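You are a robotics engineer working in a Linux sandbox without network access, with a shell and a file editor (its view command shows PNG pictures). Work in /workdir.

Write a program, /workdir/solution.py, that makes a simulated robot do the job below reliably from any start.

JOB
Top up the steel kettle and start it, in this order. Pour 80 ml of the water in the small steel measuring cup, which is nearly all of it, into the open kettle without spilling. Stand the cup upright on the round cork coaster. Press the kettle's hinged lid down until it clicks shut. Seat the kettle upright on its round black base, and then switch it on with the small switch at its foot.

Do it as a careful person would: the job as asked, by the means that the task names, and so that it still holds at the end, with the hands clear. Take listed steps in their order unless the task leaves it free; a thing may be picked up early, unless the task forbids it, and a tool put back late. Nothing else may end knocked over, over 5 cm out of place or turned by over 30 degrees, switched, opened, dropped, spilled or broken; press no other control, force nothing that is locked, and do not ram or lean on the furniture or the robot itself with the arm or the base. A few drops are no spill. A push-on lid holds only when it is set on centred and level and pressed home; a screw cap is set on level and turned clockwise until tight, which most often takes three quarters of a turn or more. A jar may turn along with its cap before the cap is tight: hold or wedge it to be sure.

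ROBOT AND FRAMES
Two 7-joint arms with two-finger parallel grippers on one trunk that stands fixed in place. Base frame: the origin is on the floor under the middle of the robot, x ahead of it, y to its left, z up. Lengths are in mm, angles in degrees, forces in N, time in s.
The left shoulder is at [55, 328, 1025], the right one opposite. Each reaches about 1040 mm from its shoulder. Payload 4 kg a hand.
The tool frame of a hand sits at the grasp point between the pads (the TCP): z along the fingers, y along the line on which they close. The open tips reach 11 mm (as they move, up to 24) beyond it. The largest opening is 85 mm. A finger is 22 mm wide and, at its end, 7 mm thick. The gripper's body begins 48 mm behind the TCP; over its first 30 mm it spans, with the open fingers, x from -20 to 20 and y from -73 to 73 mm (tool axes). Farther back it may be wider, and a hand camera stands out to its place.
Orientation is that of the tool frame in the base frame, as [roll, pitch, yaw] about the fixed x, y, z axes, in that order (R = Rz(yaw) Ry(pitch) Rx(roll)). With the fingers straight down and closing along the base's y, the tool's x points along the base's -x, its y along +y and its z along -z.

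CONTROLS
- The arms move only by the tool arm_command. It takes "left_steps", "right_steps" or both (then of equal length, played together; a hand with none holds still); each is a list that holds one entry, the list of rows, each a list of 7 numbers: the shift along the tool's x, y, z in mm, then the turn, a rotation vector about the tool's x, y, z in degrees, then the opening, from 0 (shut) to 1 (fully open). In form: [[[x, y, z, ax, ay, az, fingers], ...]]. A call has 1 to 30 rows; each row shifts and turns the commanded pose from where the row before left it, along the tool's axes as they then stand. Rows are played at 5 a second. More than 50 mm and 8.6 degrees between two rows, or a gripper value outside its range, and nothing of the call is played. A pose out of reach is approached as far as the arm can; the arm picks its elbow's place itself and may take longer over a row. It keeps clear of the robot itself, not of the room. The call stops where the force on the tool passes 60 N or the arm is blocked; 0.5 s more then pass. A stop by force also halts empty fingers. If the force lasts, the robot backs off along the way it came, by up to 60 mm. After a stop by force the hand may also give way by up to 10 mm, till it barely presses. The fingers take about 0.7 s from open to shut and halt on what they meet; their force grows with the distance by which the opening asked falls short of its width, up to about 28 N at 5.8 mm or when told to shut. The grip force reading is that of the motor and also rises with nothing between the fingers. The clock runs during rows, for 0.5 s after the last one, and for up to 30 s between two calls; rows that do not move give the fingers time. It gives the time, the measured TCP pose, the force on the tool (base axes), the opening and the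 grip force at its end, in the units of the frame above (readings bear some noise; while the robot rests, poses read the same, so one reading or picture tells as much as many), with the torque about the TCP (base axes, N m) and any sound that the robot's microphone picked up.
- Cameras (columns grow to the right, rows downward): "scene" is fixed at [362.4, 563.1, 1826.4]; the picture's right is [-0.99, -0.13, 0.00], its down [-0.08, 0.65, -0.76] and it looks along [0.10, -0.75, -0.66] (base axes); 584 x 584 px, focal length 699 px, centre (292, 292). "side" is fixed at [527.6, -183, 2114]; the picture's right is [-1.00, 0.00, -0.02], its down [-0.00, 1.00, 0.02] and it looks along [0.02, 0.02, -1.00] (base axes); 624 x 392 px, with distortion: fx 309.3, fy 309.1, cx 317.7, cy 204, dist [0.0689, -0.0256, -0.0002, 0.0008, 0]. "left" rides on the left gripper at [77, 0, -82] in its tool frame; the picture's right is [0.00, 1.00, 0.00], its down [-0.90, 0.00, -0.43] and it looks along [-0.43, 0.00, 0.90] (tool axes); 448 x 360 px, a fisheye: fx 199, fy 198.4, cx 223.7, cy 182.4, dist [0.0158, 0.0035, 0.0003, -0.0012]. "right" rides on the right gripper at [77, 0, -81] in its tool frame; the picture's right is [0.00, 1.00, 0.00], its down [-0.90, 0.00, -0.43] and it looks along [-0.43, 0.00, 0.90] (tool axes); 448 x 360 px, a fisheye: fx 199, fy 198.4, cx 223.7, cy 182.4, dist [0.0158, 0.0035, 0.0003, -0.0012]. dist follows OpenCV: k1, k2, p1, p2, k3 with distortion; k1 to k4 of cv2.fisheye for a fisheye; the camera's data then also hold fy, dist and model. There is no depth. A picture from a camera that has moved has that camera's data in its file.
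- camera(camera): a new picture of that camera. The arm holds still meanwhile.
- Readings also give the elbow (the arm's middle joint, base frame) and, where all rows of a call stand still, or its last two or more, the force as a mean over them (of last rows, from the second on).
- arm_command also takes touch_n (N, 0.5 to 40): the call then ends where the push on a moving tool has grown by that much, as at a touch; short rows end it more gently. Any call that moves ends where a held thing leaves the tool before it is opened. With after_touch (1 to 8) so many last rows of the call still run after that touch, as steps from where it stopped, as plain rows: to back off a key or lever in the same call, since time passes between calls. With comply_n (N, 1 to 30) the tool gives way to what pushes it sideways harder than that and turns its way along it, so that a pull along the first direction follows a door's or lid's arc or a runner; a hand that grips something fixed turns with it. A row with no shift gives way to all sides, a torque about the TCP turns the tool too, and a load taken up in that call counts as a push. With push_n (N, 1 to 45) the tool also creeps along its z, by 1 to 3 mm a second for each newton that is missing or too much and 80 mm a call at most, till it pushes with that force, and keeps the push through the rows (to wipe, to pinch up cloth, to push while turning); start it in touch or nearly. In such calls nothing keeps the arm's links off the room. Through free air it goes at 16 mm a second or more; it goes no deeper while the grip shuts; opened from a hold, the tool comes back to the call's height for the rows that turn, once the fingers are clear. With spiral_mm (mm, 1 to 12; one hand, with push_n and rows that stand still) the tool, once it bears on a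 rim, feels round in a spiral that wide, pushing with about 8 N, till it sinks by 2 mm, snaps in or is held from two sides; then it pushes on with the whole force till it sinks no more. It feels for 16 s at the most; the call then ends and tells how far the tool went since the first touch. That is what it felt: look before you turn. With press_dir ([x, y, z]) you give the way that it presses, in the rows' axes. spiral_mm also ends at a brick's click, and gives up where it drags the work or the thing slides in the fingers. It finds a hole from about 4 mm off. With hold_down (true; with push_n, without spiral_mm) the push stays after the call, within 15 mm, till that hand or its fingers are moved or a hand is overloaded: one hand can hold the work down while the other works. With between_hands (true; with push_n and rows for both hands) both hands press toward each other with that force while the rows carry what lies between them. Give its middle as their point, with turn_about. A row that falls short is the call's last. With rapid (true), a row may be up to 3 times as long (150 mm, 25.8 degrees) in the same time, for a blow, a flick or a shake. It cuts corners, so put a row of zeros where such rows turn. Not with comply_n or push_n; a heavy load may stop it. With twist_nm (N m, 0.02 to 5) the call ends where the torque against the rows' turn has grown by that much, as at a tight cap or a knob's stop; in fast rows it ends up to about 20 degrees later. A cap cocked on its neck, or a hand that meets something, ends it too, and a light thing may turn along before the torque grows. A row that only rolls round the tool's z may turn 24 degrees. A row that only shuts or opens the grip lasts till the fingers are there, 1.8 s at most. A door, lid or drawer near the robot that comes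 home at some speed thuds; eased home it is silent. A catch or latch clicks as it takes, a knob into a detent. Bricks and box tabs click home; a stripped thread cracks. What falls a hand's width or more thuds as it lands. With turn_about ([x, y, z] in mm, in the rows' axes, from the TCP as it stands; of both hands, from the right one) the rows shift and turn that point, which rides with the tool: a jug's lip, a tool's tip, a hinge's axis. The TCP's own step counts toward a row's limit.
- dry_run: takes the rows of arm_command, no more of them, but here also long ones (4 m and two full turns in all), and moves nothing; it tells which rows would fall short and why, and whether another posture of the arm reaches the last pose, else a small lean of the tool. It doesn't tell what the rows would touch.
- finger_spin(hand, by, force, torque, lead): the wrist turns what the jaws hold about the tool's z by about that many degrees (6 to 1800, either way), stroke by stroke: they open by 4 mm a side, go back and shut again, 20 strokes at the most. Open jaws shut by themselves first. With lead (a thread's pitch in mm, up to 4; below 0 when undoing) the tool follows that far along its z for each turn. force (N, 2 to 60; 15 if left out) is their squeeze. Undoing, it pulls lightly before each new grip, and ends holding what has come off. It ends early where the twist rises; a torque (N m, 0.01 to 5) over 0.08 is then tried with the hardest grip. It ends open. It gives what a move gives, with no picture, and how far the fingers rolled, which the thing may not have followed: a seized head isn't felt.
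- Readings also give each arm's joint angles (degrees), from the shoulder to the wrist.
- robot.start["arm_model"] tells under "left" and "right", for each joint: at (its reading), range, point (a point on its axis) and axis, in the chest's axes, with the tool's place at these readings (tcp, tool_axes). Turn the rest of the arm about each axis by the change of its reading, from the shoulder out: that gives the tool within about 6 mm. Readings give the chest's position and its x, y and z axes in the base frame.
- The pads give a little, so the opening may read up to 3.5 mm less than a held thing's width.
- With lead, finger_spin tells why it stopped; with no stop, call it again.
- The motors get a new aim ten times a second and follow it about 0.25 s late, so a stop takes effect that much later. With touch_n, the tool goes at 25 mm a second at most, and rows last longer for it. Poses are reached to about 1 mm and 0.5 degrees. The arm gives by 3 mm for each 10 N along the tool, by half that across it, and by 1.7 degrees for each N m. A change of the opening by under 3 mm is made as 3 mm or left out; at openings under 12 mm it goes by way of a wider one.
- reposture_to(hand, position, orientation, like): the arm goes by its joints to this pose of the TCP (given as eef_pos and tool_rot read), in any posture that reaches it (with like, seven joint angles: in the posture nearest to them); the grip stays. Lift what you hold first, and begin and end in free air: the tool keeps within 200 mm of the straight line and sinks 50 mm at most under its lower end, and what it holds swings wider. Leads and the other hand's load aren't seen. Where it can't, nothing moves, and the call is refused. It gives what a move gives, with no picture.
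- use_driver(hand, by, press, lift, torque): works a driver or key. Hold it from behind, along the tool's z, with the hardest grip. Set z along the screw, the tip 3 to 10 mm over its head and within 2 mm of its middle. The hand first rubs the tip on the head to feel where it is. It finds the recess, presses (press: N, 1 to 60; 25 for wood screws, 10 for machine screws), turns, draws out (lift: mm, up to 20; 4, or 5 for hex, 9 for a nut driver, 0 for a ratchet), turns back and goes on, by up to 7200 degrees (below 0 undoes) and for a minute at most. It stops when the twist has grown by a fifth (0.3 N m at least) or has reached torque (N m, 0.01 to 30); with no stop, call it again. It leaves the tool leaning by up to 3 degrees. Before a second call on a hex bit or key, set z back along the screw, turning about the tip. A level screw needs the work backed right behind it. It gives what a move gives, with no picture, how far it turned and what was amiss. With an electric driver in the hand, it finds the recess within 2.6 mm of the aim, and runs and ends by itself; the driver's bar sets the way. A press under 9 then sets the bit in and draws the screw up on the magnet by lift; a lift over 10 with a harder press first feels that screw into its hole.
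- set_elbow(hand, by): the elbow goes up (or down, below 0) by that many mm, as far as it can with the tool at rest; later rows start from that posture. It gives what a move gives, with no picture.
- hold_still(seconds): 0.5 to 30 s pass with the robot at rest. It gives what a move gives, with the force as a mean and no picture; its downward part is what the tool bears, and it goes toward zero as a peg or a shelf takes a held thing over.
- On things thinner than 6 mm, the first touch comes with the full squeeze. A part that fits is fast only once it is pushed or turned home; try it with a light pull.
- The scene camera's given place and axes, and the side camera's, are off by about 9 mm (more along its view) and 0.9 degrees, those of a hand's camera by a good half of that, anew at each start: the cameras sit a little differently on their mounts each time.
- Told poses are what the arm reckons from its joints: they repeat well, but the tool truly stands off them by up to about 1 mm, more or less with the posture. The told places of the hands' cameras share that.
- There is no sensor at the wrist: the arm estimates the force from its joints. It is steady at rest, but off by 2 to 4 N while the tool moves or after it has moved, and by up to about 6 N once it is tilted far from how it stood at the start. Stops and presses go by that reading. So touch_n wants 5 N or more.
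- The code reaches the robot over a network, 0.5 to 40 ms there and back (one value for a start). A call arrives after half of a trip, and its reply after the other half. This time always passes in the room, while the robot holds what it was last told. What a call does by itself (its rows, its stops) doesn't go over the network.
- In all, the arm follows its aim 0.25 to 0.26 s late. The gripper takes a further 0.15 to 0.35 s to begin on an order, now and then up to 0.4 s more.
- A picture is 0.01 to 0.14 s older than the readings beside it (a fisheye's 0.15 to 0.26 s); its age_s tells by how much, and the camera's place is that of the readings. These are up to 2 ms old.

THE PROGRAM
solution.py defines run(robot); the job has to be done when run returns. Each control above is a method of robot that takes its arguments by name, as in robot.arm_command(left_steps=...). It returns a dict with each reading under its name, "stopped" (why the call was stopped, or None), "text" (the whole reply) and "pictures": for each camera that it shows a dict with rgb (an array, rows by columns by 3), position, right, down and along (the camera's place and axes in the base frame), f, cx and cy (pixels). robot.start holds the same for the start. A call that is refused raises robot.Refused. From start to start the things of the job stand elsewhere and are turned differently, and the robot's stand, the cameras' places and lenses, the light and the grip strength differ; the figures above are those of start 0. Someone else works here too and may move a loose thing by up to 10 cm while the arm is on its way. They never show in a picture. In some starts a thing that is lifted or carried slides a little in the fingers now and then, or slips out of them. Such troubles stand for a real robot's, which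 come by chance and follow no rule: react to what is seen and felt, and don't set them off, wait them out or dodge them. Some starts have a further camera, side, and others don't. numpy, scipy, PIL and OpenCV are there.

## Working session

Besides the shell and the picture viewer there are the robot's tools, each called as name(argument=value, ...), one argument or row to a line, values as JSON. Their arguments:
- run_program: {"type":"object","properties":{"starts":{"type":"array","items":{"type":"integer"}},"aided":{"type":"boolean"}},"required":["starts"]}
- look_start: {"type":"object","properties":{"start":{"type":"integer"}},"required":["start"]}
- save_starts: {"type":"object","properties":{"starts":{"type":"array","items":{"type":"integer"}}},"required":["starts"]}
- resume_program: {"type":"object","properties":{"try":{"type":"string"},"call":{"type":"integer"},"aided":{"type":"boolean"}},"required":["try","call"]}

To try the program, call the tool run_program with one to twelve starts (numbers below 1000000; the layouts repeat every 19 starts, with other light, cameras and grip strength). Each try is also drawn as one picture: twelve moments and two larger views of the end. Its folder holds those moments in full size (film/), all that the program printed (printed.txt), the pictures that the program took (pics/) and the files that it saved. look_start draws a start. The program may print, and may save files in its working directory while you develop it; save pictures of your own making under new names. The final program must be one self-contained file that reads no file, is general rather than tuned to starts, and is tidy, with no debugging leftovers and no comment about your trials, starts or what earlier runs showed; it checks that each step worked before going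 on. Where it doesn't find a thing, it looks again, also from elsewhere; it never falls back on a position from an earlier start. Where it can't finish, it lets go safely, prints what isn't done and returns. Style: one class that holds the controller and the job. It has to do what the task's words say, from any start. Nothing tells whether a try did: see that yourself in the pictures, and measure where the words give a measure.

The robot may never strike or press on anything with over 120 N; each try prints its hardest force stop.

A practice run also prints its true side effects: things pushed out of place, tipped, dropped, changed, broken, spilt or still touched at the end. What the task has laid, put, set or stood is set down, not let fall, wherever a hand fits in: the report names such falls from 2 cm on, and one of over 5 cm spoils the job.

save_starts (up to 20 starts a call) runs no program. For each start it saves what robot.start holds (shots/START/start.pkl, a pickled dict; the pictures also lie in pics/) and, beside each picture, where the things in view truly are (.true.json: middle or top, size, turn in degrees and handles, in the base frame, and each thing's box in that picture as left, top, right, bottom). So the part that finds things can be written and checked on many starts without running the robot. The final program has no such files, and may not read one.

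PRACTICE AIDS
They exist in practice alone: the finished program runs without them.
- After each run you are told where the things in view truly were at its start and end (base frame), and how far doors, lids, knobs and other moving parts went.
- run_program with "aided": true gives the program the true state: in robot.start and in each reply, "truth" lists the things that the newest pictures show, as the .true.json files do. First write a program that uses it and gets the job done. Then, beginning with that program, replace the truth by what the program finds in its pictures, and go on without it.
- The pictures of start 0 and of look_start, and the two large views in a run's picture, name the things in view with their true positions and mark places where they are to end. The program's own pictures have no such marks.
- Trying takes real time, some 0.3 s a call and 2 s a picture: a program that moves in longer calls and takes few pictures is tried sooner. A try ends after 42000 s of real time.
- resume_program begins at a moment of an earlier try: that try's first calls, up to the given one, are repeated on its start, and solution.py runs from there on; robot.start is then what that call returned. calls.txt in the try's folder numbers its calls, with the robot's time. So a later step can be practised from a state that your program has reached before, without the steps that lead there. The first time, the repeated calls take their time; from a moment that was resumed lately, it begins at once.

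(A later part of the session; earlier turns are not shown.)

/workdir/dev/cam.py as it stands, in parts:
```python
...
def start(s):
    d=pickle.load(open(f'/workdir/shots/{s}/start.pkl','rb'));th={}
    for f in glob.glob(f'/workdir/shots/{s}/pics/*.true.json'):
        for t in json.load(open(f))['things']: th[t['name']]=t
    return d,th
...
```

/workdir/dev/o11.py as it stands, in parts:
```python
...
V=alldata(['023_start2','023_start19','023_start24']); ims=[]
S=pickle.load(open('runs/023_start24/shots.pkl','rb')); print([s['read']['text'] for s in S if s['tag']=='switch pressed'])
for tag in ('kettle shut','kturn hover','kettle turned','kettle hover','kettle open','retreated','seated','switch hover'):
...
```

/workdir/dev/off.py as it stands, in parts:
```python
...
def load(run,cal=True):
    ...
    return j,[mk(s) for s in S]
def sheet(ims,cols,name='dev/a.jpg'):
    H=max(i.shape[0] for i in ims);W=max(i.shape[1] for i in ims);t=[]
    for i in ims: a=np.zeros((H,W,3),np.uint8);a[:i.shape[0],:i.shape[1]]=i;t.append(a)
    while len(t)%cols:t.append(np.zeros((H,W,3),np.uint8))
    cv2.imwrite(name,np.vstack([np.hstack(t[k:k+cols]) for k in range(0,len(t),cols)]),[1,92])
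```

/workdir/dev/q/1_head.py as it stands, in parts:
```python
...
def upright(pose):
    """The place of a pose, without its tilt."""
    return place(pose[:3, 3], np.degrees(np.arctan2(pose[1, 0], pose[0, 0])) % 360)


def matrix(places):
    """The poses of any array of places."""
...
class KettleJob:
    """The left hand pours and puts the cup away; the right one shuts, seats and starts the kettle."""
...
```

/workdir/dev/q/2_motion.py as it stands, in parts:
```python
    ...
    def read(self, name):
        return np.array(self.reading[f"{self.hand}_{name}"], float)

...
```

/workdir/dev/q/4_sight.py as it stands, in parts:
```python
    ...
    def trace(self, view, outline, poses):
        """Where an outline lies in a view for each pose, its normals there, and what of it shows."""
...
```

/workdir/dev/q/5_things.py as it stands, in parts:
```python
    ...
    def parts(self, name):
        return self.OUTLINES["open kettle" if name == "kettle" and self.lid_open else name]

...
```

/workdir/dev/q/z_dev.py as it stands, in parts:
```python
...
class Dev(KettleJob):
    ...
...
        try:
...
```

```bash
    # ---------------------------------------------------------------- the cup

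    POUR_RANGES = [(50, 170), (70, 130), (5, 20), (20, 140)]

    @staticmethod
    def cup_grip(lean, radius, camera=180):
        return frame(np.multiply.outer(radius, heading(0)) - 2 * UP, camera, lean) @ DOWN

    def descend_on(self, name, height):
        """Lowers the open fingers round a thing's handle, checking before and after that it is there."""
        spot, _ = self.confirm(name)
        self.follow([spot + place(height * UP), spot], touch_n=12)
        return spot

    def turn_cup(self):
        """Turns the cup where it stands, so that its handle points to the left hand."""
        self.use("right")
        cup = self.locate("cup")
        self.fingers(45)

        def route(azimuth, way, camera, lean, x, y):
            azimuth = cup[3] + wrap(azimuth - cup[3])
            azimuth = azimuth - 360 * np.sign(azimuth - cup[3]) * (way > 0.8)
            turned = place(cup[:3] + np.stack([x, y, 0 * x], -1), azimuth)
            cost = (lean / 30) ** 2 + ((azimuth % 360 - 95) / 60) ** 2 + (x ** 2 + y ** 2) / 80 ** 2
            return ([cup + place(75 * UP), cup, turned, turned + place(75 * UP)],
                    self.cup_grip(lean, 66, 180 * np.round(camera)), cost)

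        choices, posture = self.plan(route, [(75, 125), (0, 1), (0, 1), (-15, 15), (0, 30), (0, 80)],
                                     ("counter",), self.CUP_POINTS, "cup")
        (_, _, turned, clear), self.grip, _ = route(*choices)
        self.travel(posture)
        down = self.descend_on("cup", 75)
        down[3] = cup[3] + wrap(down[3] - cup[3])
        self.take(0)
        self.follow([down, down + place(2 * UP), turned + place(2 * UP), turned], 50, 25)
        self.note("cup", turned)
        self.release()
        self.follow([turned, clear])

    @staticmethod
    def tipped(kettle, azimuth, toward, aside, tilt):
        """The cup's place when it is tipped by tilt with its lip over the kettle's opening."""
        lean = np.radians(tilt)
        lip = kettle[:3] - 14 * heading(toward) - np.multiply.outer(aside, heading(kettle[3]))
        lip = lip + UP * (196 + 18 + 60 * max(np.cos(lean), 0.2))
        return place(lip - 39 * (np.cos(lean) * heading(toward) - np.sin(lean) * UP), azimuth, tilt, toward)

    def pouring_way(self, cup, azimuth, lip, aside, side):
        """From where the cup is, up beside the kettle, level to over its opening, and tipping."""
        kettle, toward = self.where["kettle"], azimuth + lip
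        tipping = [self.tipped(kettle, azimuth, toward, aside, tilt) for tilt in (0, 40, 85)]
        beside = kettle[:3] + 150 * heading(side)
        beside[..., 2] = tipping[0][..., 2]
        above = cup[:3] + UP * max(0.0, self.COUNTER + 110 - cup[2])
        return [place(cup[:3], cup[3], 0, toward), place(above, cup[3], 0, toward),
                place(beside, azimuth, 0, toward)] + tipping

    def take_cup(self):
        """Lifts the cup by its handle with the left hand, and gives two readings of the water in it."""
        if abs(wrap(self.where["cup"][3] - 115)) > 70:
            self.turn_cup()
        self.use("left")
        self.fingers(85)
        cup = self.locate("cup")
        self.watch("kettle")
        self.fingers(45)

        def route(lean, *pour):
            way = self.pouring_way(cup, *pour)
            return [way[1]] + way, self.cup_grip(lean, 72), ((lean - 58) / 30) ** 2

        try:
            (lean, *_), posture = self.plan(route, [(40, 64)] + self.POUR_RANGES, ("counter",), self.CUP_POINTS, "cup")
        except RuntimeError:
            self.turn_cup()
            raise
        self.grip = self.cup_grip(lean, 72)
        self.travel(posture)
        cup = self.descend_on("cup", 58)
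        standing = self.water(self.confirm("cup")[1], cup)
        self.take(0)
        self.follow([cup, cup + place(15 * UP)], 40)
        self.call("hold_still", seconds=1.5)
        return [standing, self.water(self.check_grip("cup"), self.held())]

    def pour(self):
        readings = self.take_cup()
        for _ in range(4):
            cup = self.held()
            choices, _ = self.plan(lambda *pour: (self.pouring_way(cup, *pour), self.grip, 0), self.POUR_RANGES,
                                   ("counter",), self.CUP_POINTS, "cup", from_here=True)
            way = self.pouring_way(cup, *choices)
            self.follow(way[:3], 80, 20)
            self.call("hold_still", seconds=1.5)
            readings.append(self.water(self.check_grip("cup"), self.held()))
            if self.watch("kettle") < 10:
                break
        else:
            raise RuntimeError("the kettle does not stay in its place")
        self.fill = self.fill or np.median(readings)
        steps, (azimuth, lip, aside, _) = len(self.trail), choices
        # The cup keeps as much as lies below its lip. A little more than 80 ml is let out, so that none lacks.
        last = np.interp(self.fill - 84, [1, 2.5, 6.3, 11.4, 17.7, 32], [88, 85, 80, 75, 70, 60])

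        def tip(start, end, turning):
            tilts = np.linspace(start, end, int(abs(end - start) / 8) + 2)
            self.follow([self.tipped(self.where["kettle"], azimuth, azimuth + lip, aside, tilt) for tilt in tilts],
                        turning=turning)

        self.follow(way[2:4], 80, 20)
        tip(0, 20, 15)
        self.check_grip("cup")
        if self.watch("kettle") > 12 or not self.lid_is_up([self.look("left"), self.look("right")]):
            raise RuntimeError("the kettle is not open under the cup")
        tip(20, last, 6)
        self.call("hold_still", seconds=4)
        tip(last, 0, 20)
        self.follow([way[3], way[2]], 80, 20)
        del self.trail[steps:]
        if self.water(self.check_grip("cup"), self.held()) > self.fill - 60:
            raise RuntimeError("the water is still in the cup")

    def put_cup(self):
        if not self.trail:
            self.survey()
            self.take_cup()
        self.watch("coaster")
        for _ in range(4):
            cup = self.held()

            def route(azimuth):
                down = place(self.where["coaster"][:3] + 57 * UP, azimuth)
                above = down + place(70 * UP)
                return [cup, above + place(110 * heading(azimuth - 90)), above, down], self.grip, 0

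            choices, _ = self.plan(route, [(50, 180)], ("counter",), self.CUP_POINTS, "cup", from_here=True)
            self.follow(route(*choices)[0][:2])
            self.check_grip("cup")
            if self.watch("coaster") < 15:
                break
        _, beside, above, down = route(*choices)[0]
        self.follow([beside, above, down + place(8 * UP)], 80)
        self.lower(10, 6)
        self.note("cup", down)
        self.release()
        self.shift(55 * UP, 60)
        cup = self.locate("cup")
        self.spot([self.look("right")], "coaster")
        if norm(cup[:2] - self.where["coaster"][:2]) > 14:
            raise RuntimeError("the cup is not amid the coaster")

    # ---------------------------------------------------------------- the kettle

    def press(self, forces):
        """Presses straight down with growing force until something clicks."""
        before = self.clicks
        for force in forces:
            if self.clicks == before:
                self.lower(30, force)

    def shut_lid(self):
        """Pushes the lid over from behind with the shut fingers, and presses on its knob."""
        self.use("right")
        self.fingers(85)
        kettle = self.locate("kettle")
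        self.fingers(0)

        def route(roll, lean, steep, side):
            kettle = self.where["kettle"]
            spots = [(115, 335, lean), (100, 297, lean), (12, 292, lean), (0, 275, steep), (-13, 240, steep)]
            way = [place(kettle[:3] + r * heading(kettle[3]) + z * UP, toward + side + 180 + roll, tilt, toward + side)
                   for r, z, tilt in spots]
            return way, self.TIP, (steep / 30) ** 2 + (side / 60) ** 2

        toward, before = kettle[3], self.clicks
        choices, posture = self.plan(route, [(-20, 20), (35, 55), (5, 35), (-45, 45)], ("kettle lid",))
        self.travel(posture)
        self.confirm("kettle")
        way, self.grip, _ = route(*choices)
        self.follow(way[:2], 80)
        self.follow(way[1:3], 40)
        self.follow(way[2:], 80)
        self.press((20, 32, 40))
        self.shift(60 * UP)
        self.lid_open = False
        self.note("kettle", self.where["kettle"])
        self.fingers(85)
        self.locate("kettle")
        self.lid_open = self.lid_is_up([self.look()])
        self.note("kettle", self.where["kettle"])
        if self.lid_open or self.clicks == before:
            raise RuntimeError("the lid has not clicked shut")

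    def turn_kettle(self, kettle):
        """Turns the kettle where it stands, so that its handle points to the right."""
        self.fingers(55)

        def route(azimuth, lean):
            turned = place(kettle[:3], kettle[3] + wrap(azimuth - kettle[3]))
            return ([kettle + place(70 * UP), kettle, turned, turned + place(70 * UP)],
                    frame((98, 0, 182), 180, lean) @ DOWN, ((azimuth - 292) / 20) ** 2)

        choices, posture = self.plan(route, [(285, 300), (5, 40)], ("counter",), self.KETTLE_POINTS, "kettle")
        (_, _, turned, clear), self.grip, _ = route(*choices)
        self.travel(posture)
        down = self.descend_on("kettle", 70)
        down[3] = kettle[3] + wrap(down[3] - kettle[3])
        self.take(0)
        self.follow([down, turned], turning=20)
        self.note("kettle", turned)
        self.release()
        self.follow([turned, clear])
        self.fingers(85)

    @staticmethod
    def kettle_grip(skew, rise):
        """From the side across the handle: one finger in its loop, the other outside and lower down."""
        return frame((125, 0, 116), skew) @ frame(0 * UP, 0, rise, 90) @ frame(0 * UP, 52, 90, -90) @ DOWN

    @staticmethod
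    def carrying_way(kettle, seat, azimuth, early, high, ahead):
        """Up from where the kettle is, turning on the way to before the base, then over it and down."""
        top = seat + np.multiply.outer(high, UP)
        front = np.multiply.outer(ahead, heading(180))
        lifted = top * UP + kettle[:3] * (1 - UP)
        return [kettle, place(lifted, kettle[3]), place(top + front, kettle[3] + (azimuth - kettle[3]) * early),
                place(top + front * 0.6, azimuth), place(seat + 35 * UP, azimuth), place(seat, azimuth)]

    def seat_kettle(self):
        self.use("right")
        self.fingers(85)
        kettle = self.locate("kettle")
        near = norm(kettle[:2] - self.where["base"][:2]) < 60
        if not near:
            if abs(wrap(kettle[3] - 292)) > 14:
                self.turn_kettle(kettle)
            self.locate("base")
            self.spot([self.look()], "blender")
            kettle = self.locate("kettle")
        seat = self.where["base"][:3] + 16 * UP
        self.fingers(80)

        def route(skew, rise, azimuth, *carry):
            grip = self.kettle_grip(skew, rise)
            before = kettle + place(-55 * (matrix(kettle) @ grip)[..., :3, 2])
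            cost = (skew / 30) ** 2 + (rise / 40) ** 2 + ((azimuth - 222) / 20) ** 2 + (carry[1] / 400) ** 2
            return [before + place(130 * UP), before] + self.carrying_way(kettle, seat, azimuth, *carry), grip, cost

        carry = [(0, 1), (35, 36), (0, 1)] if near else [(0, 1), (45, 180), (80, 200)]
        choices, posture = self.plan(route, [(0, 8), (5, 20), (208, 232)] + carry,
                                     ("counter",), self.KETTLE_POINTS, "kettle")
        (above, before, *_), self.grip, _ = route(*choices)
        self.travel(posture)
        self.follow([above, before], touch_n=15)
        kettle, _ = self.confirm("kettle")
        _, before, *way = route(*choices)[0]
        self.follow([before, kettle], 60, touch_n=15)
        self.confirm("kettle")
        self.take(43)
        self.follow([kettle, kettle + place(25 * UP)], 15)
        self.check_grip("kettle")
        self.follow([kettle + place(25 * UP)] + way[1:4], 70, 20)
        self.check_grip("kettle")
        self.follow(way[3:5], 50, 20)
        self.lower(45, 11)
        self.note("kettle", way[-1])
        self.release()
        self.move(self.aim[self.hand] @ frame(-55 * UP), 60)
        self.shift(130 * UP)
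        if norm(self.locate("kettle")[:2] - seat[:2]) > 10:
            raise RuntimeError("the kettle does not sit amid its base")

    def switch_on(self):
        self.use("right")
        kettle = self.where["kettle"]
        self.fingers(0)

        def route(roll, lean, side):
            toward, pad = kettle[3] - 60 + side, kettle[:3] + 115 * heading(kettle[3] - 60) + 26 * UP
            away = 90 * frame(0 * UP, 0, lean, toward)[..., :3, 2]
            way = [place(pad + offset, toward + 180 + roll, lean, toward) for offset in (away + 14 * UP, 14 * UP, -10 * UP)]
            return way, self.TIP, ((lean - 35) / 40) ** 2

        choices, posture = self.plan(route, [(-180, 180), (15, 55), (-30, 40)], ("counter",))
        (clear, over, _), self.grip, _ = route(*choices)
        self.travel(posture)
        for forces in ((8, 16, 26), (30, 40)):
            self.confirm("kettle")
            self.follow([clear, over], 60)
            self.press(forces)
            self.follow([over, clear], 60)
            if self.lamp_is_lit():
                return
        self.done -= 1  # the switch holds only while the kettle is seated
        raise RuntimeError("the switch's lamp is not lit")

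    # ---------------------------------------------------------------- the job

    def unfold(self):
        """Takes both hands up and back from the counter, then to rest."""
        for self.hand in ("left", "right"):
            self.shift((300 - self.read("eef_pos")[0]) * heading(0) * 0 + (1260 - self.read("eef_pos")[2]) * UP)
            self.shift((300 - self.read("eef_pos")[0]) * heading(0))
            self.reposture(self.REST)

    def run(self):
        steps = [(self.unfold, "raise the arms"), (self.survey, "find the things"),
                 (self.pour, "pour 80 ml into the kettle"), (self.put_cup, "stand the cup on the coaster"),
                 (self.shut_lid, "shut the lid"), (self.seat_kettle, "seat the kettle on its base"),
                 (self.switch_on, "switch the kettle on"), (self.rest, "take the hand clear")]
        troubles = (RuntimeError, self.robot.Refused)
        for _ in range(self.ATTEMPTS):
            try:
                while self.done < len(steps):
                    steps[self.done][0]()
                    self.done += 1
                return
            except troubles as trouble:
                print(f"Could not {steps[self.done][1]} yet: {trouble}")
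                with suppress(*troubles):
                    self.let_go()
        with suppress(*troubles):
            self.rest()
        print("Not done:", "; ".join(words for _, words in steps[self.done:]))


def run(robot):
    KettleJob(robot).run()
EOF
sed -i 's/self.shift((300 - self.read("eef_pos")\[0\]) \* heading(0) \* 0 + (1260/self.shift((1260/' dev/q/6_job.py
cat > dev/q/z_dev.py <<'EOF'


import pickle, sys, time
np.set_printoptions(suppress=True,linewidth=200)
def bearing(v): return np.degrees(np.arctan2(v[1],v[0]))
class Dev(KettleJob):
    def __init__(s,robot):
        s.truth={}; s.shots=[]; s.first={}; s.tnote(robot.start); s.quiet=True; s.log=[]; super().__init__(robot)
    def say(s,*a,loud=False):
        l=' '.join(str(x) for x in a); s.log.append('%6.1f %s'%(s.reading['time_s'],l))
        if loud or not s.quiet: print(l)
    def tnote(s,rep):
        tr=rep.get('truth') or []
        if isinstance(tr,dict): tr=tr.get('things',[])
        s.seen=[t['name'] for t in tr]
        for t in tr:
            o=s.truth.get(t['name'])
            if o and t['name'] in('kettle','measuring cup','cork coaster') and not s.trail and getattr(s,'lastheld',0)<s.shotn.get(t['name'],0) and norm(np.subtract(t['centre'],o['centre']))>6:
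                s.say('MOVED',t['name'],o['centre'],o['yaw'],'->',t['centre'],t['yaw'],'t',s.reading['time_s'],'step',s.done,loud=True)
            s.truth[t['name']]=t; s.shotn[t['name']]=s.reading['time_s'] if hasattr(s,'reading') else 0
    shotn={}; trail=[]
    def call(s,control,**kw):
        r=super().call(control,**kw)
        if s.trail: s.lastheld=r['time_s']+0.01
        if control=='camera': s.tnote(r)
        if r.get('stopped'): s.say('STOP',who(),r['stopped'][:110],loud='changed by as much' not in r['stopped'])
        for l in r['text'].split('\n'):
            if 'heard' in l or 'reach' in l: s.say(l[:150],who(),loud='heard: click'!=l.strip())
        return r
    def tpose(s,name):
        try:
            if name=='kettle': k=s.truth['kettle'];p=np.array(k['centre'])-31.5*heading(k['yaw']);p[2]=k['foot_top_z'][0];return place(p,k['yaw']%360)
            if name=='cup': k=s.truth['measuring cup'];p=np.array(k['centre'])-43.5*heading(k['yaw']);p[2]=k['foot_top_z'][1];return place(p,k['yaw']%360)
            if name=='base': return place([*s.truth['kettle base']['top'][:2],914])
            if name=='coaster': return place([*s.truth['cork coaster']['centre'][:2],914])
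            if name=='blender': return place([*(np.array(s.truth['blender base dial']['centre'][:2])+(98,17)),914])
        except KeyError: return None
    def err(s,name,p):
        t=s.tpose(name)
        if t is None: return p[:4].round(1)
        e=(p-t)[:4]; e[3]=wrap(e[3]) if name in('kettle','cup') else 0; return e.round(1)
    def look(s,hand=None):
        v=super().look(hand)
        s.shots.append(dict({k:x for k,x in v.items() if k!='edges'},tag=who(),truth=dict(s.truth),seen=s.seen,tool=s.pose(),grip=s.grip,where=dict(s.where),lid=s.lid_open,t=s.reading['time_s'],read={k:x for k,x in s.reading.items() if k not in('pictures','truth')}))
        v['n']=len(s.shots)-1; return v
    def calibrate(s,views):
        super().calibrate(views); s.say('cal',displacement(s.correction[s.hand]).round(1))
        for v in views:
            if 'n' in v: s.shots[v['n']]['pose']=v['pose']
    def search(s,views,name,*a):
        p,sc=super().search(views,name,*a); s.say('search',who(),name,'#%d'%views[-1]['n'],views[-1]['hand'],'%.2f'%sc,s.err(name,upright(p))); return p,sc
    def fit(s,*a,**k):
        s.lastfit=super().fit(*a,**k); return s.lastfit
    def confirm(s,name):
        try: return super().confirm(name)
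        finally: s.say('confirm',who(),name,'#%d'%(len(s.shots)-1),'%.2f'%s.lastfit[1],'fit',s.err(name,upright(s.lastfit[0])),'used',s.err(name,s.where[name]))
    def check_grip(s,name):
        g=s.grip
        try: return super().check_grip(name)
        finally:
            pv=frame(g[:3,3]); T=s.pose()@inv(s.grip); k=s.truth.get('kettle' if name=='kettle' else 'measuring cup'); c=(31.5,0,98) if name=='kettle' else (43.5,0,-26)
            s.say('grip',who(),name,'#%d'%(len(s.shots)-1),'%.2f'%s.lastfit[1],'seen',displacement(inv(s.pose()@inv(g)@pv)@s.lastfit[0]).round(1),*(('left',(apply(inv(T),np.array([k['centre']]))[0]-c).round(1),'tilt',k['tilt']) if k else ()),'w',s.read('grip_width'),s.read('finger_force'))
    def water(s,v,c):
        w=super().water(v,c); s.say('water %.1f'%w); return w
    def lid_is_up(s,views):
        s.say('lid',[round(float(s.match([v],s.RAISED_LID,matrix(s.where['kettle'])[None],1.5)[0]),2) for v in views]); return super().lid_is_up(views)
    def lamp_is_lit(s):
        r=super().lamp_is_lit(); s.say('lamp',r); return r
    def strain(s,*a):
        r=super().strain(*a); s.laststrain=(r,a); return r
    def plan(s,*a,**k):
        ch=None
        try: ch,q=super().plan(*a,**k); return ch,q
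        finally:
            r,(P,*o)=s.laststrain; i=r.argmin()
            if len(o)>1 and o[1] is not None: o[1]=o[1][i:i+1]
            g=s.gaps(P[i:i+1],*o); s.say('plan',who(),'%.2f'%r[i],None if ch is None else ch.round(),{n:round(float(x[0])) for n,x in g.items() if x[0]<25},loud=ch is None)
    def finish(s):
        pickle.dump(s.shots,open('shots.pkl','wb')); open('log.txt','w').write('\n'.join(s.log)+'\n')
        print('t %.0f'%s.reading['time_s'],'fill',s.fill,'pics',len(s.shots))
def who():
    f=sys._getframe(1); n=[]
    while f:
        c=f.f_code.co_name
        if c in('survey','locate','watch','confirm','check_grip','take_cup','turn_cup','pour','put_cup','shut_lid','turn_kettle','seat_kettle','switch_on','let_go','lamp_is_lit','press','take','release','travel') and (not n or n[-1]!=c): n.append(c)
        f=f.f_back
    return '/'.join(n[:2][::-1])
def run(robot):
    d=Dev(robot)
    try: d.run()
    finally: d.finish()
EOF
cat > dev/mq.sh <<'EOF'
#!/bin/bash
cd /workdir/dev; cat q/[1-6]_*.py > final.py; cat final.py q/z_dev.py $1 > ../solution.py; python -m py_compile ../solution.py; wc -l final.py
EOF
chmod +x dev/mq.sh; cat > dev/x1.py <<'EOF'
class Exp(Dev):
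    def put_cup(s):
        if s.trail:
            c=s.held(); up=c[:3]+[0,60,-60]; t=c[3]+90
            s.follow([place(c[:3],c[3],0,t),place(up,c[3],0,t),place(up,c[3],105,t)],80,20); s.call('hold_still',seconds=3); s.follow([place(up,c[3],105,t),place(up,c[3],0,t)])
        super().put_cup()
def run(robot):
    d=Exp(robot)
    try: d.run()
    finally: d.finish()
EOF
dev/mq.sh; python - <<'EOF'
import numpy as np
g=np.stack(np.meshgrid(np.arange(-40,40,0.4),np.arange(-40,40,0.4),np.arange(-51+0.2,0,0.4)),-1).reshape(-1,3)
for r0,r1 in ((30,38),(31,38),(31.5,37.5)):
    p=g[np.hypot(g[:,0],g[:,1])<r1+(r1-r0)*g[:,2]/51]
    print(r0,r1,len(p)*0.064e-3,(p[:,2]<-24.3).sum()*0.064e-3,[(t,round(((p[:,2]*np.cos(np.radians(t))-(p[:,0]-r1)*np.sin(np.radians(t)))<0).sum()*0.064e-3,1)) for t in (20,30,35,40,50,60,70,75,80,85,88,90,95)])
EOF
```

```text
1015 final.py
30 38 185.160768 86.888256 [(20, np.float64(128.3)), (30, np.float64(98.7)), (35, np.float64(82.8)), (40, np.float64(66.4)), (50, np.float64(39.1)), (60, np.float64(20.1)), (70, np.float64(7.2)), (75, np.float64(2.9)), (80, np.float64(0.2)), (85, np.float64(0.0)), (88, np.float64(0.0)), (90, np.float64(0.0)), (95, np.float64(0.0))]
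31 38 190.451136 90.895168 [(20, np.float64(133.0)), (30, np.float64(102.6)), (35, np.float64(86.2)), (40, np.float64(69.2)), (50, np.float64(41.2)), (60, np.float64(21.7)), (70, np.float64(8.4)), (75, np.float64(3.7)), (80, np.float64(0.6)), (85, np.float64(0.0)), (88, np.float64(0.0)), (90, np.float64(0.0)), (95, np.float64(0.0))]
31.5 37.5 190.307008 92.19167999999999 [(20, np.float64(134.5)), (30, np.float64(104.5)), (35, np.float64(88.2)), (40, np.float64(71.1)), (50, np.float64(43.0)), (60, np.float64(23.1)), (70, np.float64(9.5)), (75, np.float64(4.6)), (80, np.float64(1.1)), (85, np.float64(0.0)), (88, np.float64(0.0)), (90, np.float64(0.0)), (95, np.float64(0.0))]
```

```bash
cd /workdir; dev/mq.sh x1.py
```

```text
1015 final.py
```

run_program(
  starts=[2],
  aided=true,
)

```text
start 2: the program ran to its end; ended at 310 s after 146 calls; force stops 0; side effects: none; picture: runs/024_start2/film.png
truly, at the start (base frame, mm): measuring cup middle [513.0, -23.0, 940.0], turned 94.0 degrees; kettle middle [511.0, -257.0, 1012.0], turned -176.0 degrees; cork coaster middle [454.0, 152.0, 916.0], turned -113.0 degrees; kettle lid middle [489.0, -259.0, 1170.0], turned to 81.9 degrees (shut 0.0, open 82.0); kettle base top [791.0, -366.0, 931.0], turned 180.0 degrees; kettle switch middle [481.0, -162.0, 936.0], turned to -0.0 degrees (shut 0.0, open 14.0); knotted salt sachet middle [475.0, 485.0, 955.0], turned 180.0 degrees; broccoli floret middle [682.0, 187.0, 1052.0], turned -104.0 degrees; blender base dial middle [667.0, -182.0, 984.0], turned to 0.0 degrees (shut 0.0, open 140.0); coffee maker brew button middle [410.0, -700.0, 1186.0], slid to -0.0 (shut 0.0, open 3.0); broccoli floret middle [702.0, 208.0, 1008.0], turned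 -107.0 degrees; broccoli floret middle [683.0, 151.0, 1013.0], turned -31.0 degrees; broccoli floret middle [741.0, 216.0, 1027.0], turned 177.0 degrees; broccoli floret middle [725.0, 164.0, 1038.0], turned 90.0 degrees; broccoli floret middle [707.0, 172.0, 971.0], turned 115.0 degrees; broccoli floret middle [712.0, 116.0, 1032.0], turned -129.0 degrees
truly, at the end (base frame, mm): measuring cup middle [439.0, 187.0, 945.0], turned 107.0 degrees; kettle middle [766.0, -385.0, 1028.0], turned -143.0 degrees; cork coaster middle [454.0, 152.0, 917.0], turned -113.0 degrees; kettle lid middle [789.0, -369.0, 1129.0], turned to -0.0 degrees (shut 0.0, open 82.0); kettle base top [791.0, -366.0, 931.0], turned 180.0 degrees; kettle switch middle [690.0, -323.0, 943.0], turned to 14.0 degrees (shut 0.0, open 14.0); coffee maker brew button middle [410.0, -700.0, 1186.0], slid to -0.0 (shut 0.0, open 3.0); knotted salt sachet middle [475.0, 485.0, 955.0], turned 180.0 degrees; broccoli floret middle [682.0, 187.0, 1052.0], turned -104.0 degrees
truly, parts that move: kettle lid turns from 0 (shut) to 82 (open) degrees: 81.9 at the start, -0 to 81.9 on the way, -0 at the end; kettle switch turns from 0 (shut) to 14 (open) degrees: -0 at the start, -0 to 14 on the way, 14 at the end; blender base dial turns from 0 (shut) to 140 (open) degrees: 0 at the start, 0 to 0 on the way, 0 at the end; coffee maker brew button slides from 0 (shut) to 3 (open) mm: -0 at the start, -0 to -0 on the way, -0 at the end; toaster cancel button slides from 0 (shut) to 2 (open) mm: -0 at the start, -0 to -0 on the way, -0 at the end; toaster browning dial turns from 0 (shut) to 250 (open) degrees: 100 at the start, 100 to 100 on the way, 100 at the end; toaster lever slides from 0 (shut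) to 74 (open) mm: -0 at the start, -0 to -0 on the way, -0 at the end; coffee maker lid turns from 0 (shut) to 100 (open) degrees: -0 at the start, -0 to -0 on the way, -0 at the end
t 310 fill 89.26 pics 44
```

```bash
cd /workdir; cat runs/024_start2/log.txt | cut -c1-190
```

```text
  35.4 cal [-1.9 -0.2 -4.  -0.   0.   0.3]
  50.8 cal [ 1.5  6.3 -6.4 -0.  -0.3 -0.1]
  50.8 search survey kettle #5 right 0.49 [-0.5 -1.9  0.  -0.7]
  50.8 search survey cup #5 right 0.25 [-0.5  0.2  0.  -0.5]
  50.8 search survey coaster #5 right 0.47 [-1.3 -0.9  0.   0. ]
  50.8 search survey base #5 right 0.33 [-2.6 -1.4  0.   0. ]
  50.8 search survey blender #5 right 0.29 [ 2.3 -1.5  0.   0. ]
  61.7 plan take_cup/locate 0.04 [-78.  12. 281.] {}
  66.7 search take_cup/locate cup #6 left 0.32 [-1.5  3.7  0.   0.5]
  66.7 search take_cup/watch kettle #7 left 0.33 [-2.3  1.1  0.  -0.5]
  66.7 search take_cup/watch kettle #8 right 0.48 [-2.3 -4.3  0.  -2.5]
  69.1 plan pour/take_cup 0.22 [62. 86. 92. 18. 90.] {'kettle': 24}
  81.6 confirm take_cup/confirm cup #9 0.26 fit [-2.3  3.6  0.   0.7] used [-1.5  3.7  0.   0.5]
  84.7 confirm take_cup/confirm cup #10 0.35 fit [-3.   3.2  0.   0.2] used [-1.6  3.7  0.   0.5]
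  84.7 water 90.2
  90.0 grip take_cup/check_grip cup #11 0.37 seen [-0.5  2.5  1.  -0.1  0.4  0.2] left [-3.6  0.1  0.8] tilt 0 w 18.4 44.7
  90.0 water 89.3
  90.0 plan pour 0.19 [ 88. 101.   5.  84.] {'kettle': 25}
  96.4 grip pour/check_grip cup #12 0.38 seen [-1.6  1.9 -0.6  0.7  1.1  0.3] left [-4.2 -0.4  1.7] tilt 0 w 18.4 44.7
  96.4 water 89.3
  96.4 search pour/watch kettle #13 left 0.51 [-1.9  0.1  0.  -0.2]
  96.4 search pour/watch kettle #14 right 0.48 [-2.6 -4.   0.  -2.3]
 102.7 grip pour/check_grip cup #15 0.27 seen [ 0.5  1.2 -0.2 -0.9  0.5 -0.7] left [-4.  -0.5  1.1] tilt 20 w 18.0 44.6
 102.7 search pour/watch kettle #16 left 0.32 [-1.1  3.5  0.   0.3]
 102.7 search pour/watch kettle #17 right 0.47 [-3.  -3.7  0.  -2.1]
 102.7 lid [0.24, 0.51]
 128.8 grip pour/check_grip cup #20 0.35 seen [-1.4  1.1 -1.1  0.1  0.9 -0.8] left [-3.6 -0.4  1.2] tilt 0 w 18.0 44.8
 128.8 water 0.0
 144.6 search put_cup/watch coaster #21 left 0.11 [-106.2  -13.     0.     0. ]
 144.6 search put_cup/watch coaster #22 right 0.46 [-3.9 -2.3  0.   0. ]
 144.6 plan put_cup 0.06 [107.] {}
 148.3 grip put_cup/check_grip cup #23 0.37 seen [0.5 2.6 0.8 0.2 0.1 0.6] left [-3.8 -1.1  1.3] tilt 0 w 18.0 44.8
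 148.3 search put_cup/watch coaster #24 left 0.44 [-3.2  1.   0.   0. ]
 148.3 search put_cup/watch coaster #25 right 0.46 [-3.9 -2.5  0.   0. ]
 153.8 STOP put_cup stopped in row 6 (left hand): the force on the tool changed by as much as was asked; the commanded pose now li
 156.4 plan put_cup/locate 0.04 [-29.  15. 326.] {}
 166.8 search put_cup/locate cup #26 left 0.35 [-2.2 -0.   0.  82.6]
 166.8 search put_cup coaster #27 right 0.36 [-4.3 -2.   0.   0. ]
 170.5 plan shut_lid/locate 0.07 [  2.  38. 183.] {}
 173.9 search shut_lid/locate kettle #28 right 0.36 [-1.4 -2.4  0.   0.1]
 176.2 plan shut_lid 0.28 [ 1. 37.  6. -0.] {'kettle lid': 20}
 179.7 confirm shut_lid/confirm kettle #29 0.45 fit [-0.4 -2.4  0.   0.4] used [-1.4 -2.4  0.   0.1]
 190.4 STOP shut_lid/press stopped in row 15 (right hand): the force on the tool changed by as much as was asked; the commanded pose now 
 190.4 heard: click shut_lid/press
 193.0 plan shut_lid/locate 0.00 [  5.  18. 192.] {}
 196.6 search shut_lid/locate kettle #30 right 0.56 [-2.9 -2.9  0.   0.2]
 196.6 lid [0.01]
 197.7 plan seat_kettle/locate 0.00 [  8.  17. 187.] {}
 198.8 search seat_kettle/locate kettle #32 right 0.51 [-2.7 -2.9  0.  -0.1]
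 200.5 plan seat_kettle/turn_kettle 0.30 [288.   5.] {}
 203.5 confirm turn_kettle/confirm kettle #33 0.35 fit [-2.3 -3.5  0.  -0.7] used [-2.7 -2.9  0.  -0.1]
 220.3 plan seat_kettle/locate 0.01 [-10.  10. 195.] {}
 230.7 search seat_kettle/locate base #34 right 0.52 [ 788.6 -368.9  914.   321.8]
 230.7 search seat_kettle blender #35 right 0.39 [-2.4 -3.3  0.   0. ]
 230.7 plan seat_kettle/locate 0.00 [ -3.  15. 238.] {}
 233.7 search seat_kettle/locate kettle #36 right 0.46 [-2.5 -2.1  0.   0.1]
 235.0 plan seat_kettle 0.61 [  6.  12. 217.   0.  45. 178.] {'left appliances': 14, 'right appliances': 24}
 251.4 confirm seat_kettle/confirm kettle #37 0.55 fit [-3.6 -5.5  0.  -0.6] used [-2.5 -2.6  0.   0.1]
 254.4 confirm seat_kettle/confirm kettle #38 0.50 fit [-7.6 -6.9  0.   1.7] used [-4.9 -3.7  0.   0.1]
 259.2 grip seat_kettle/check_grip kettle #39 0.50 seen [ 4.7 -1.2 -1.9 -2.2  2.2  5.3] left [-1.6  3.8  1.6] tilt 3 w 46.2 24.6
 265.6 grip seat_kettle/check_grip kettle #40 0.44 seen [ 1.8  3.5 -1.8  1.9 -0.1 -1.8] left [-0.9  4.3  1.3] tilt 2 w 46.2 24.8
 275.2 STOP seat_kettle stopped in row 26 (right hand): the force on the tool changed by as much as was asked; the commanded pose now 
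 281.3 plan seat_kettle/locate 0.00 [ -6.  29. 182.] {}
 287.8 search seat_kettle/locate kettle #41 right 0.40 [-2.8 -3.2  0.  -0.1]
 290.0 plan switch_on 0.19 [-113.   39.   33.] {}
 295.8 confirm switch_on/confirm kettle #42 0.44 fit [-6.1  0.6  0.  -0.4] used [-3.8 -1.9  0.  -0.1]
 302.4 STOP switch_on/press stopped in row 17 (right hand): the force on the tool changed by as much as was asked; the commanded pose now 
 302.4 heard: click switch_on/press
 304.7 lamp True
```

View /workdir/runs/024_start2/film.png

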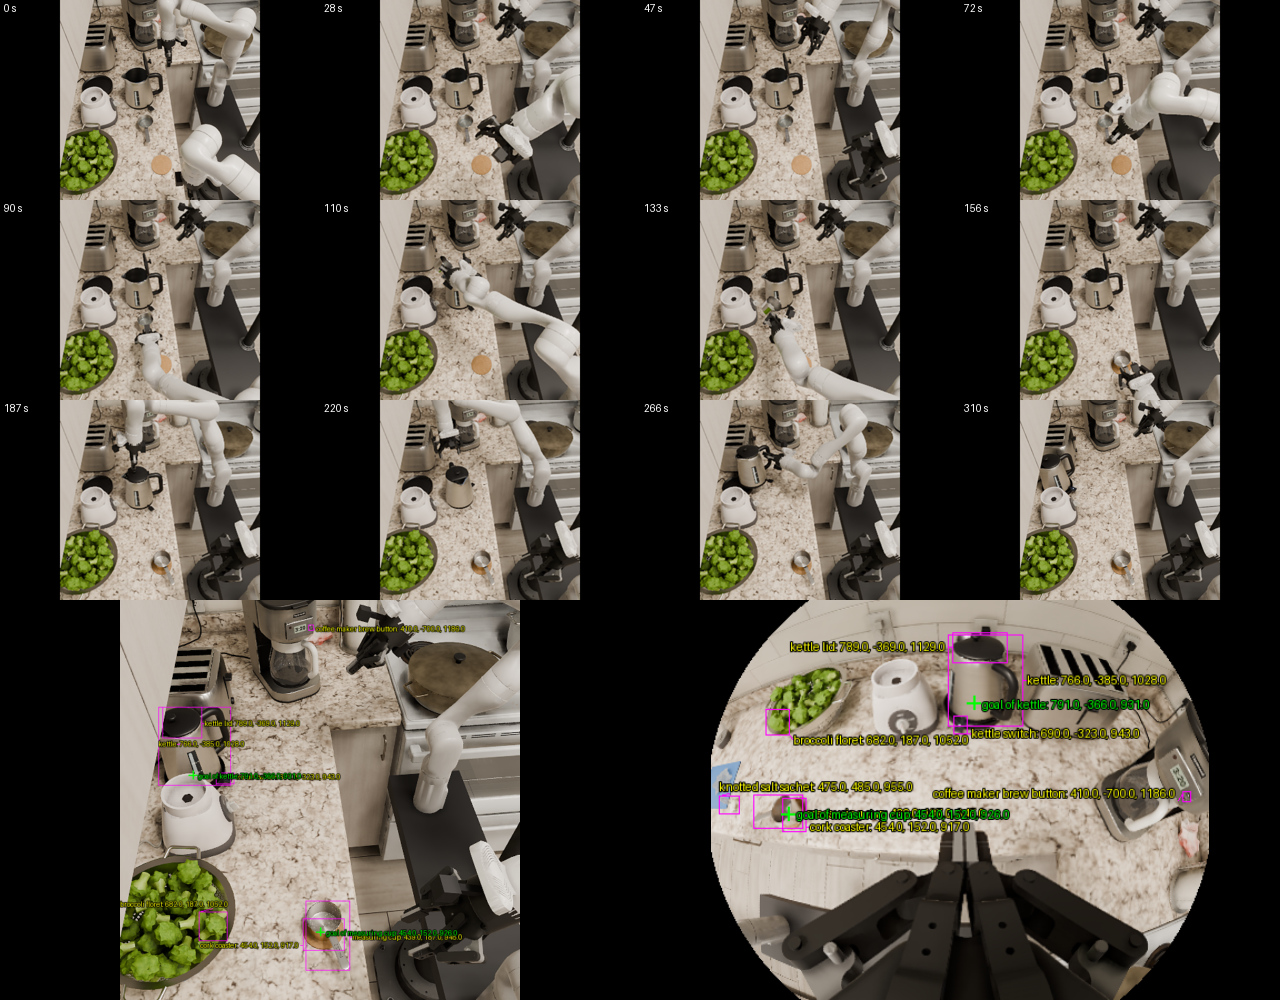

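```bash
cd /workdir; cat > dev/nd.py <<'EOF'
import sys,time,glob,pickle,os; sys.path.insert(0,'/workdir/dev')
from cam import start
os.chdir('/workdir')
exec(''.join(open(f).read() for f in sorted(glob.glob('dev/q/[1-6]_*.py'))+['dev/q/z_dev.py']))
class R: pass
r_=R(); r_.start=start(0)[0]; j=KettleJob(r_); D=Dev(r_)
def shots(run):
    S=pickle.load(open(sorted(glob.glob('runs/'+run+'*'))[0]+'/shots.pkl','rb'))
    for n,v in enumerate(S): v['edges']={}; v['n']=n; v['run']=run
    return S
def tplace(v,name): D.truth=v['truth']; return D.tpose(name)
def terr(v,name,p): D.truth=v['truth']; return D.err(name,upright(p) if p.ndim==2 else p)
def sheet(ims,cols,name='dev/a.jpg'):
    H=max(i.shape[0] for i in ims);W=max(i.shape[1] for i in ims);t=[]
    for i in ims: a=np.zeros((H,W,3),np.uint8);a[:i.shape[0],:i.shape[1]]=i;t.append(a)
    while len(t)%cols:t.append(np.zeros((H,W,3),np.uint8))
    cv2.imwrite(name,np.vstack([np.hstack(t[k:k+cols]) for k in range(0,len(t),cols)]),[1,92])
def draw(v,items=(),sc=1,crop=None):
    im=cv2.resize(v['rgb'][...,::-1],None,fx=sc,fy=sc,interpolation=cv2.INTER_CUBIC); allp=[]
    for shape,pose in items:
        p,n,s=j.trace(v,shape,pose[None]); 
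        for a,c in zip(p[0],s[0]):
            if c: a=(a+0.5)*sc-0.5; allp.append(a); cv2.circle(im,tuple(np.int32(np.round(a*16))),16,(0,255,0),-1,cv2.LINE_AA,4)
    if crop:
        c=(np.min(allp,0)+np.max(allp,0))/2; x0,y0=np.int32(np.clip(c-crop/2,0,np.array(im.shape[1::-1])-crop)); im=im[y0:y0+crop,x0:x0+crop].copy()
    cv2.putText(im,'%s#%d %s'%(v['run'][:3],v['n'],v['tag']),(3,14),0,0.45,(0,255,255),1); return im
EOF
cat > dev/sv.py <<'EOF'
exec(open('/workdir/dev/nd.py').read())
# usage: sv.py run cols scale n[:name] ...
S=shots(sys.argv[1]); ims=[]
for a in sys.argv[4:]:
    n,_,name=a.partition(':'); v=S[int(n)]; j.lid_open=v['lid']
    ims.append(draw(v,[(np.vstack(j.parts(name)),matrix(S[min(int(n)+1,len(S)-1)]['where'][name]))] if name else (),float(sys.argv[3])))
sheet(ims,int(sys.argv[2]))
EOF
python dev/sv.py 024_start2 4 0.9 6 26:cup 27 13 15 17 20 28
```

```text
(no output)
```

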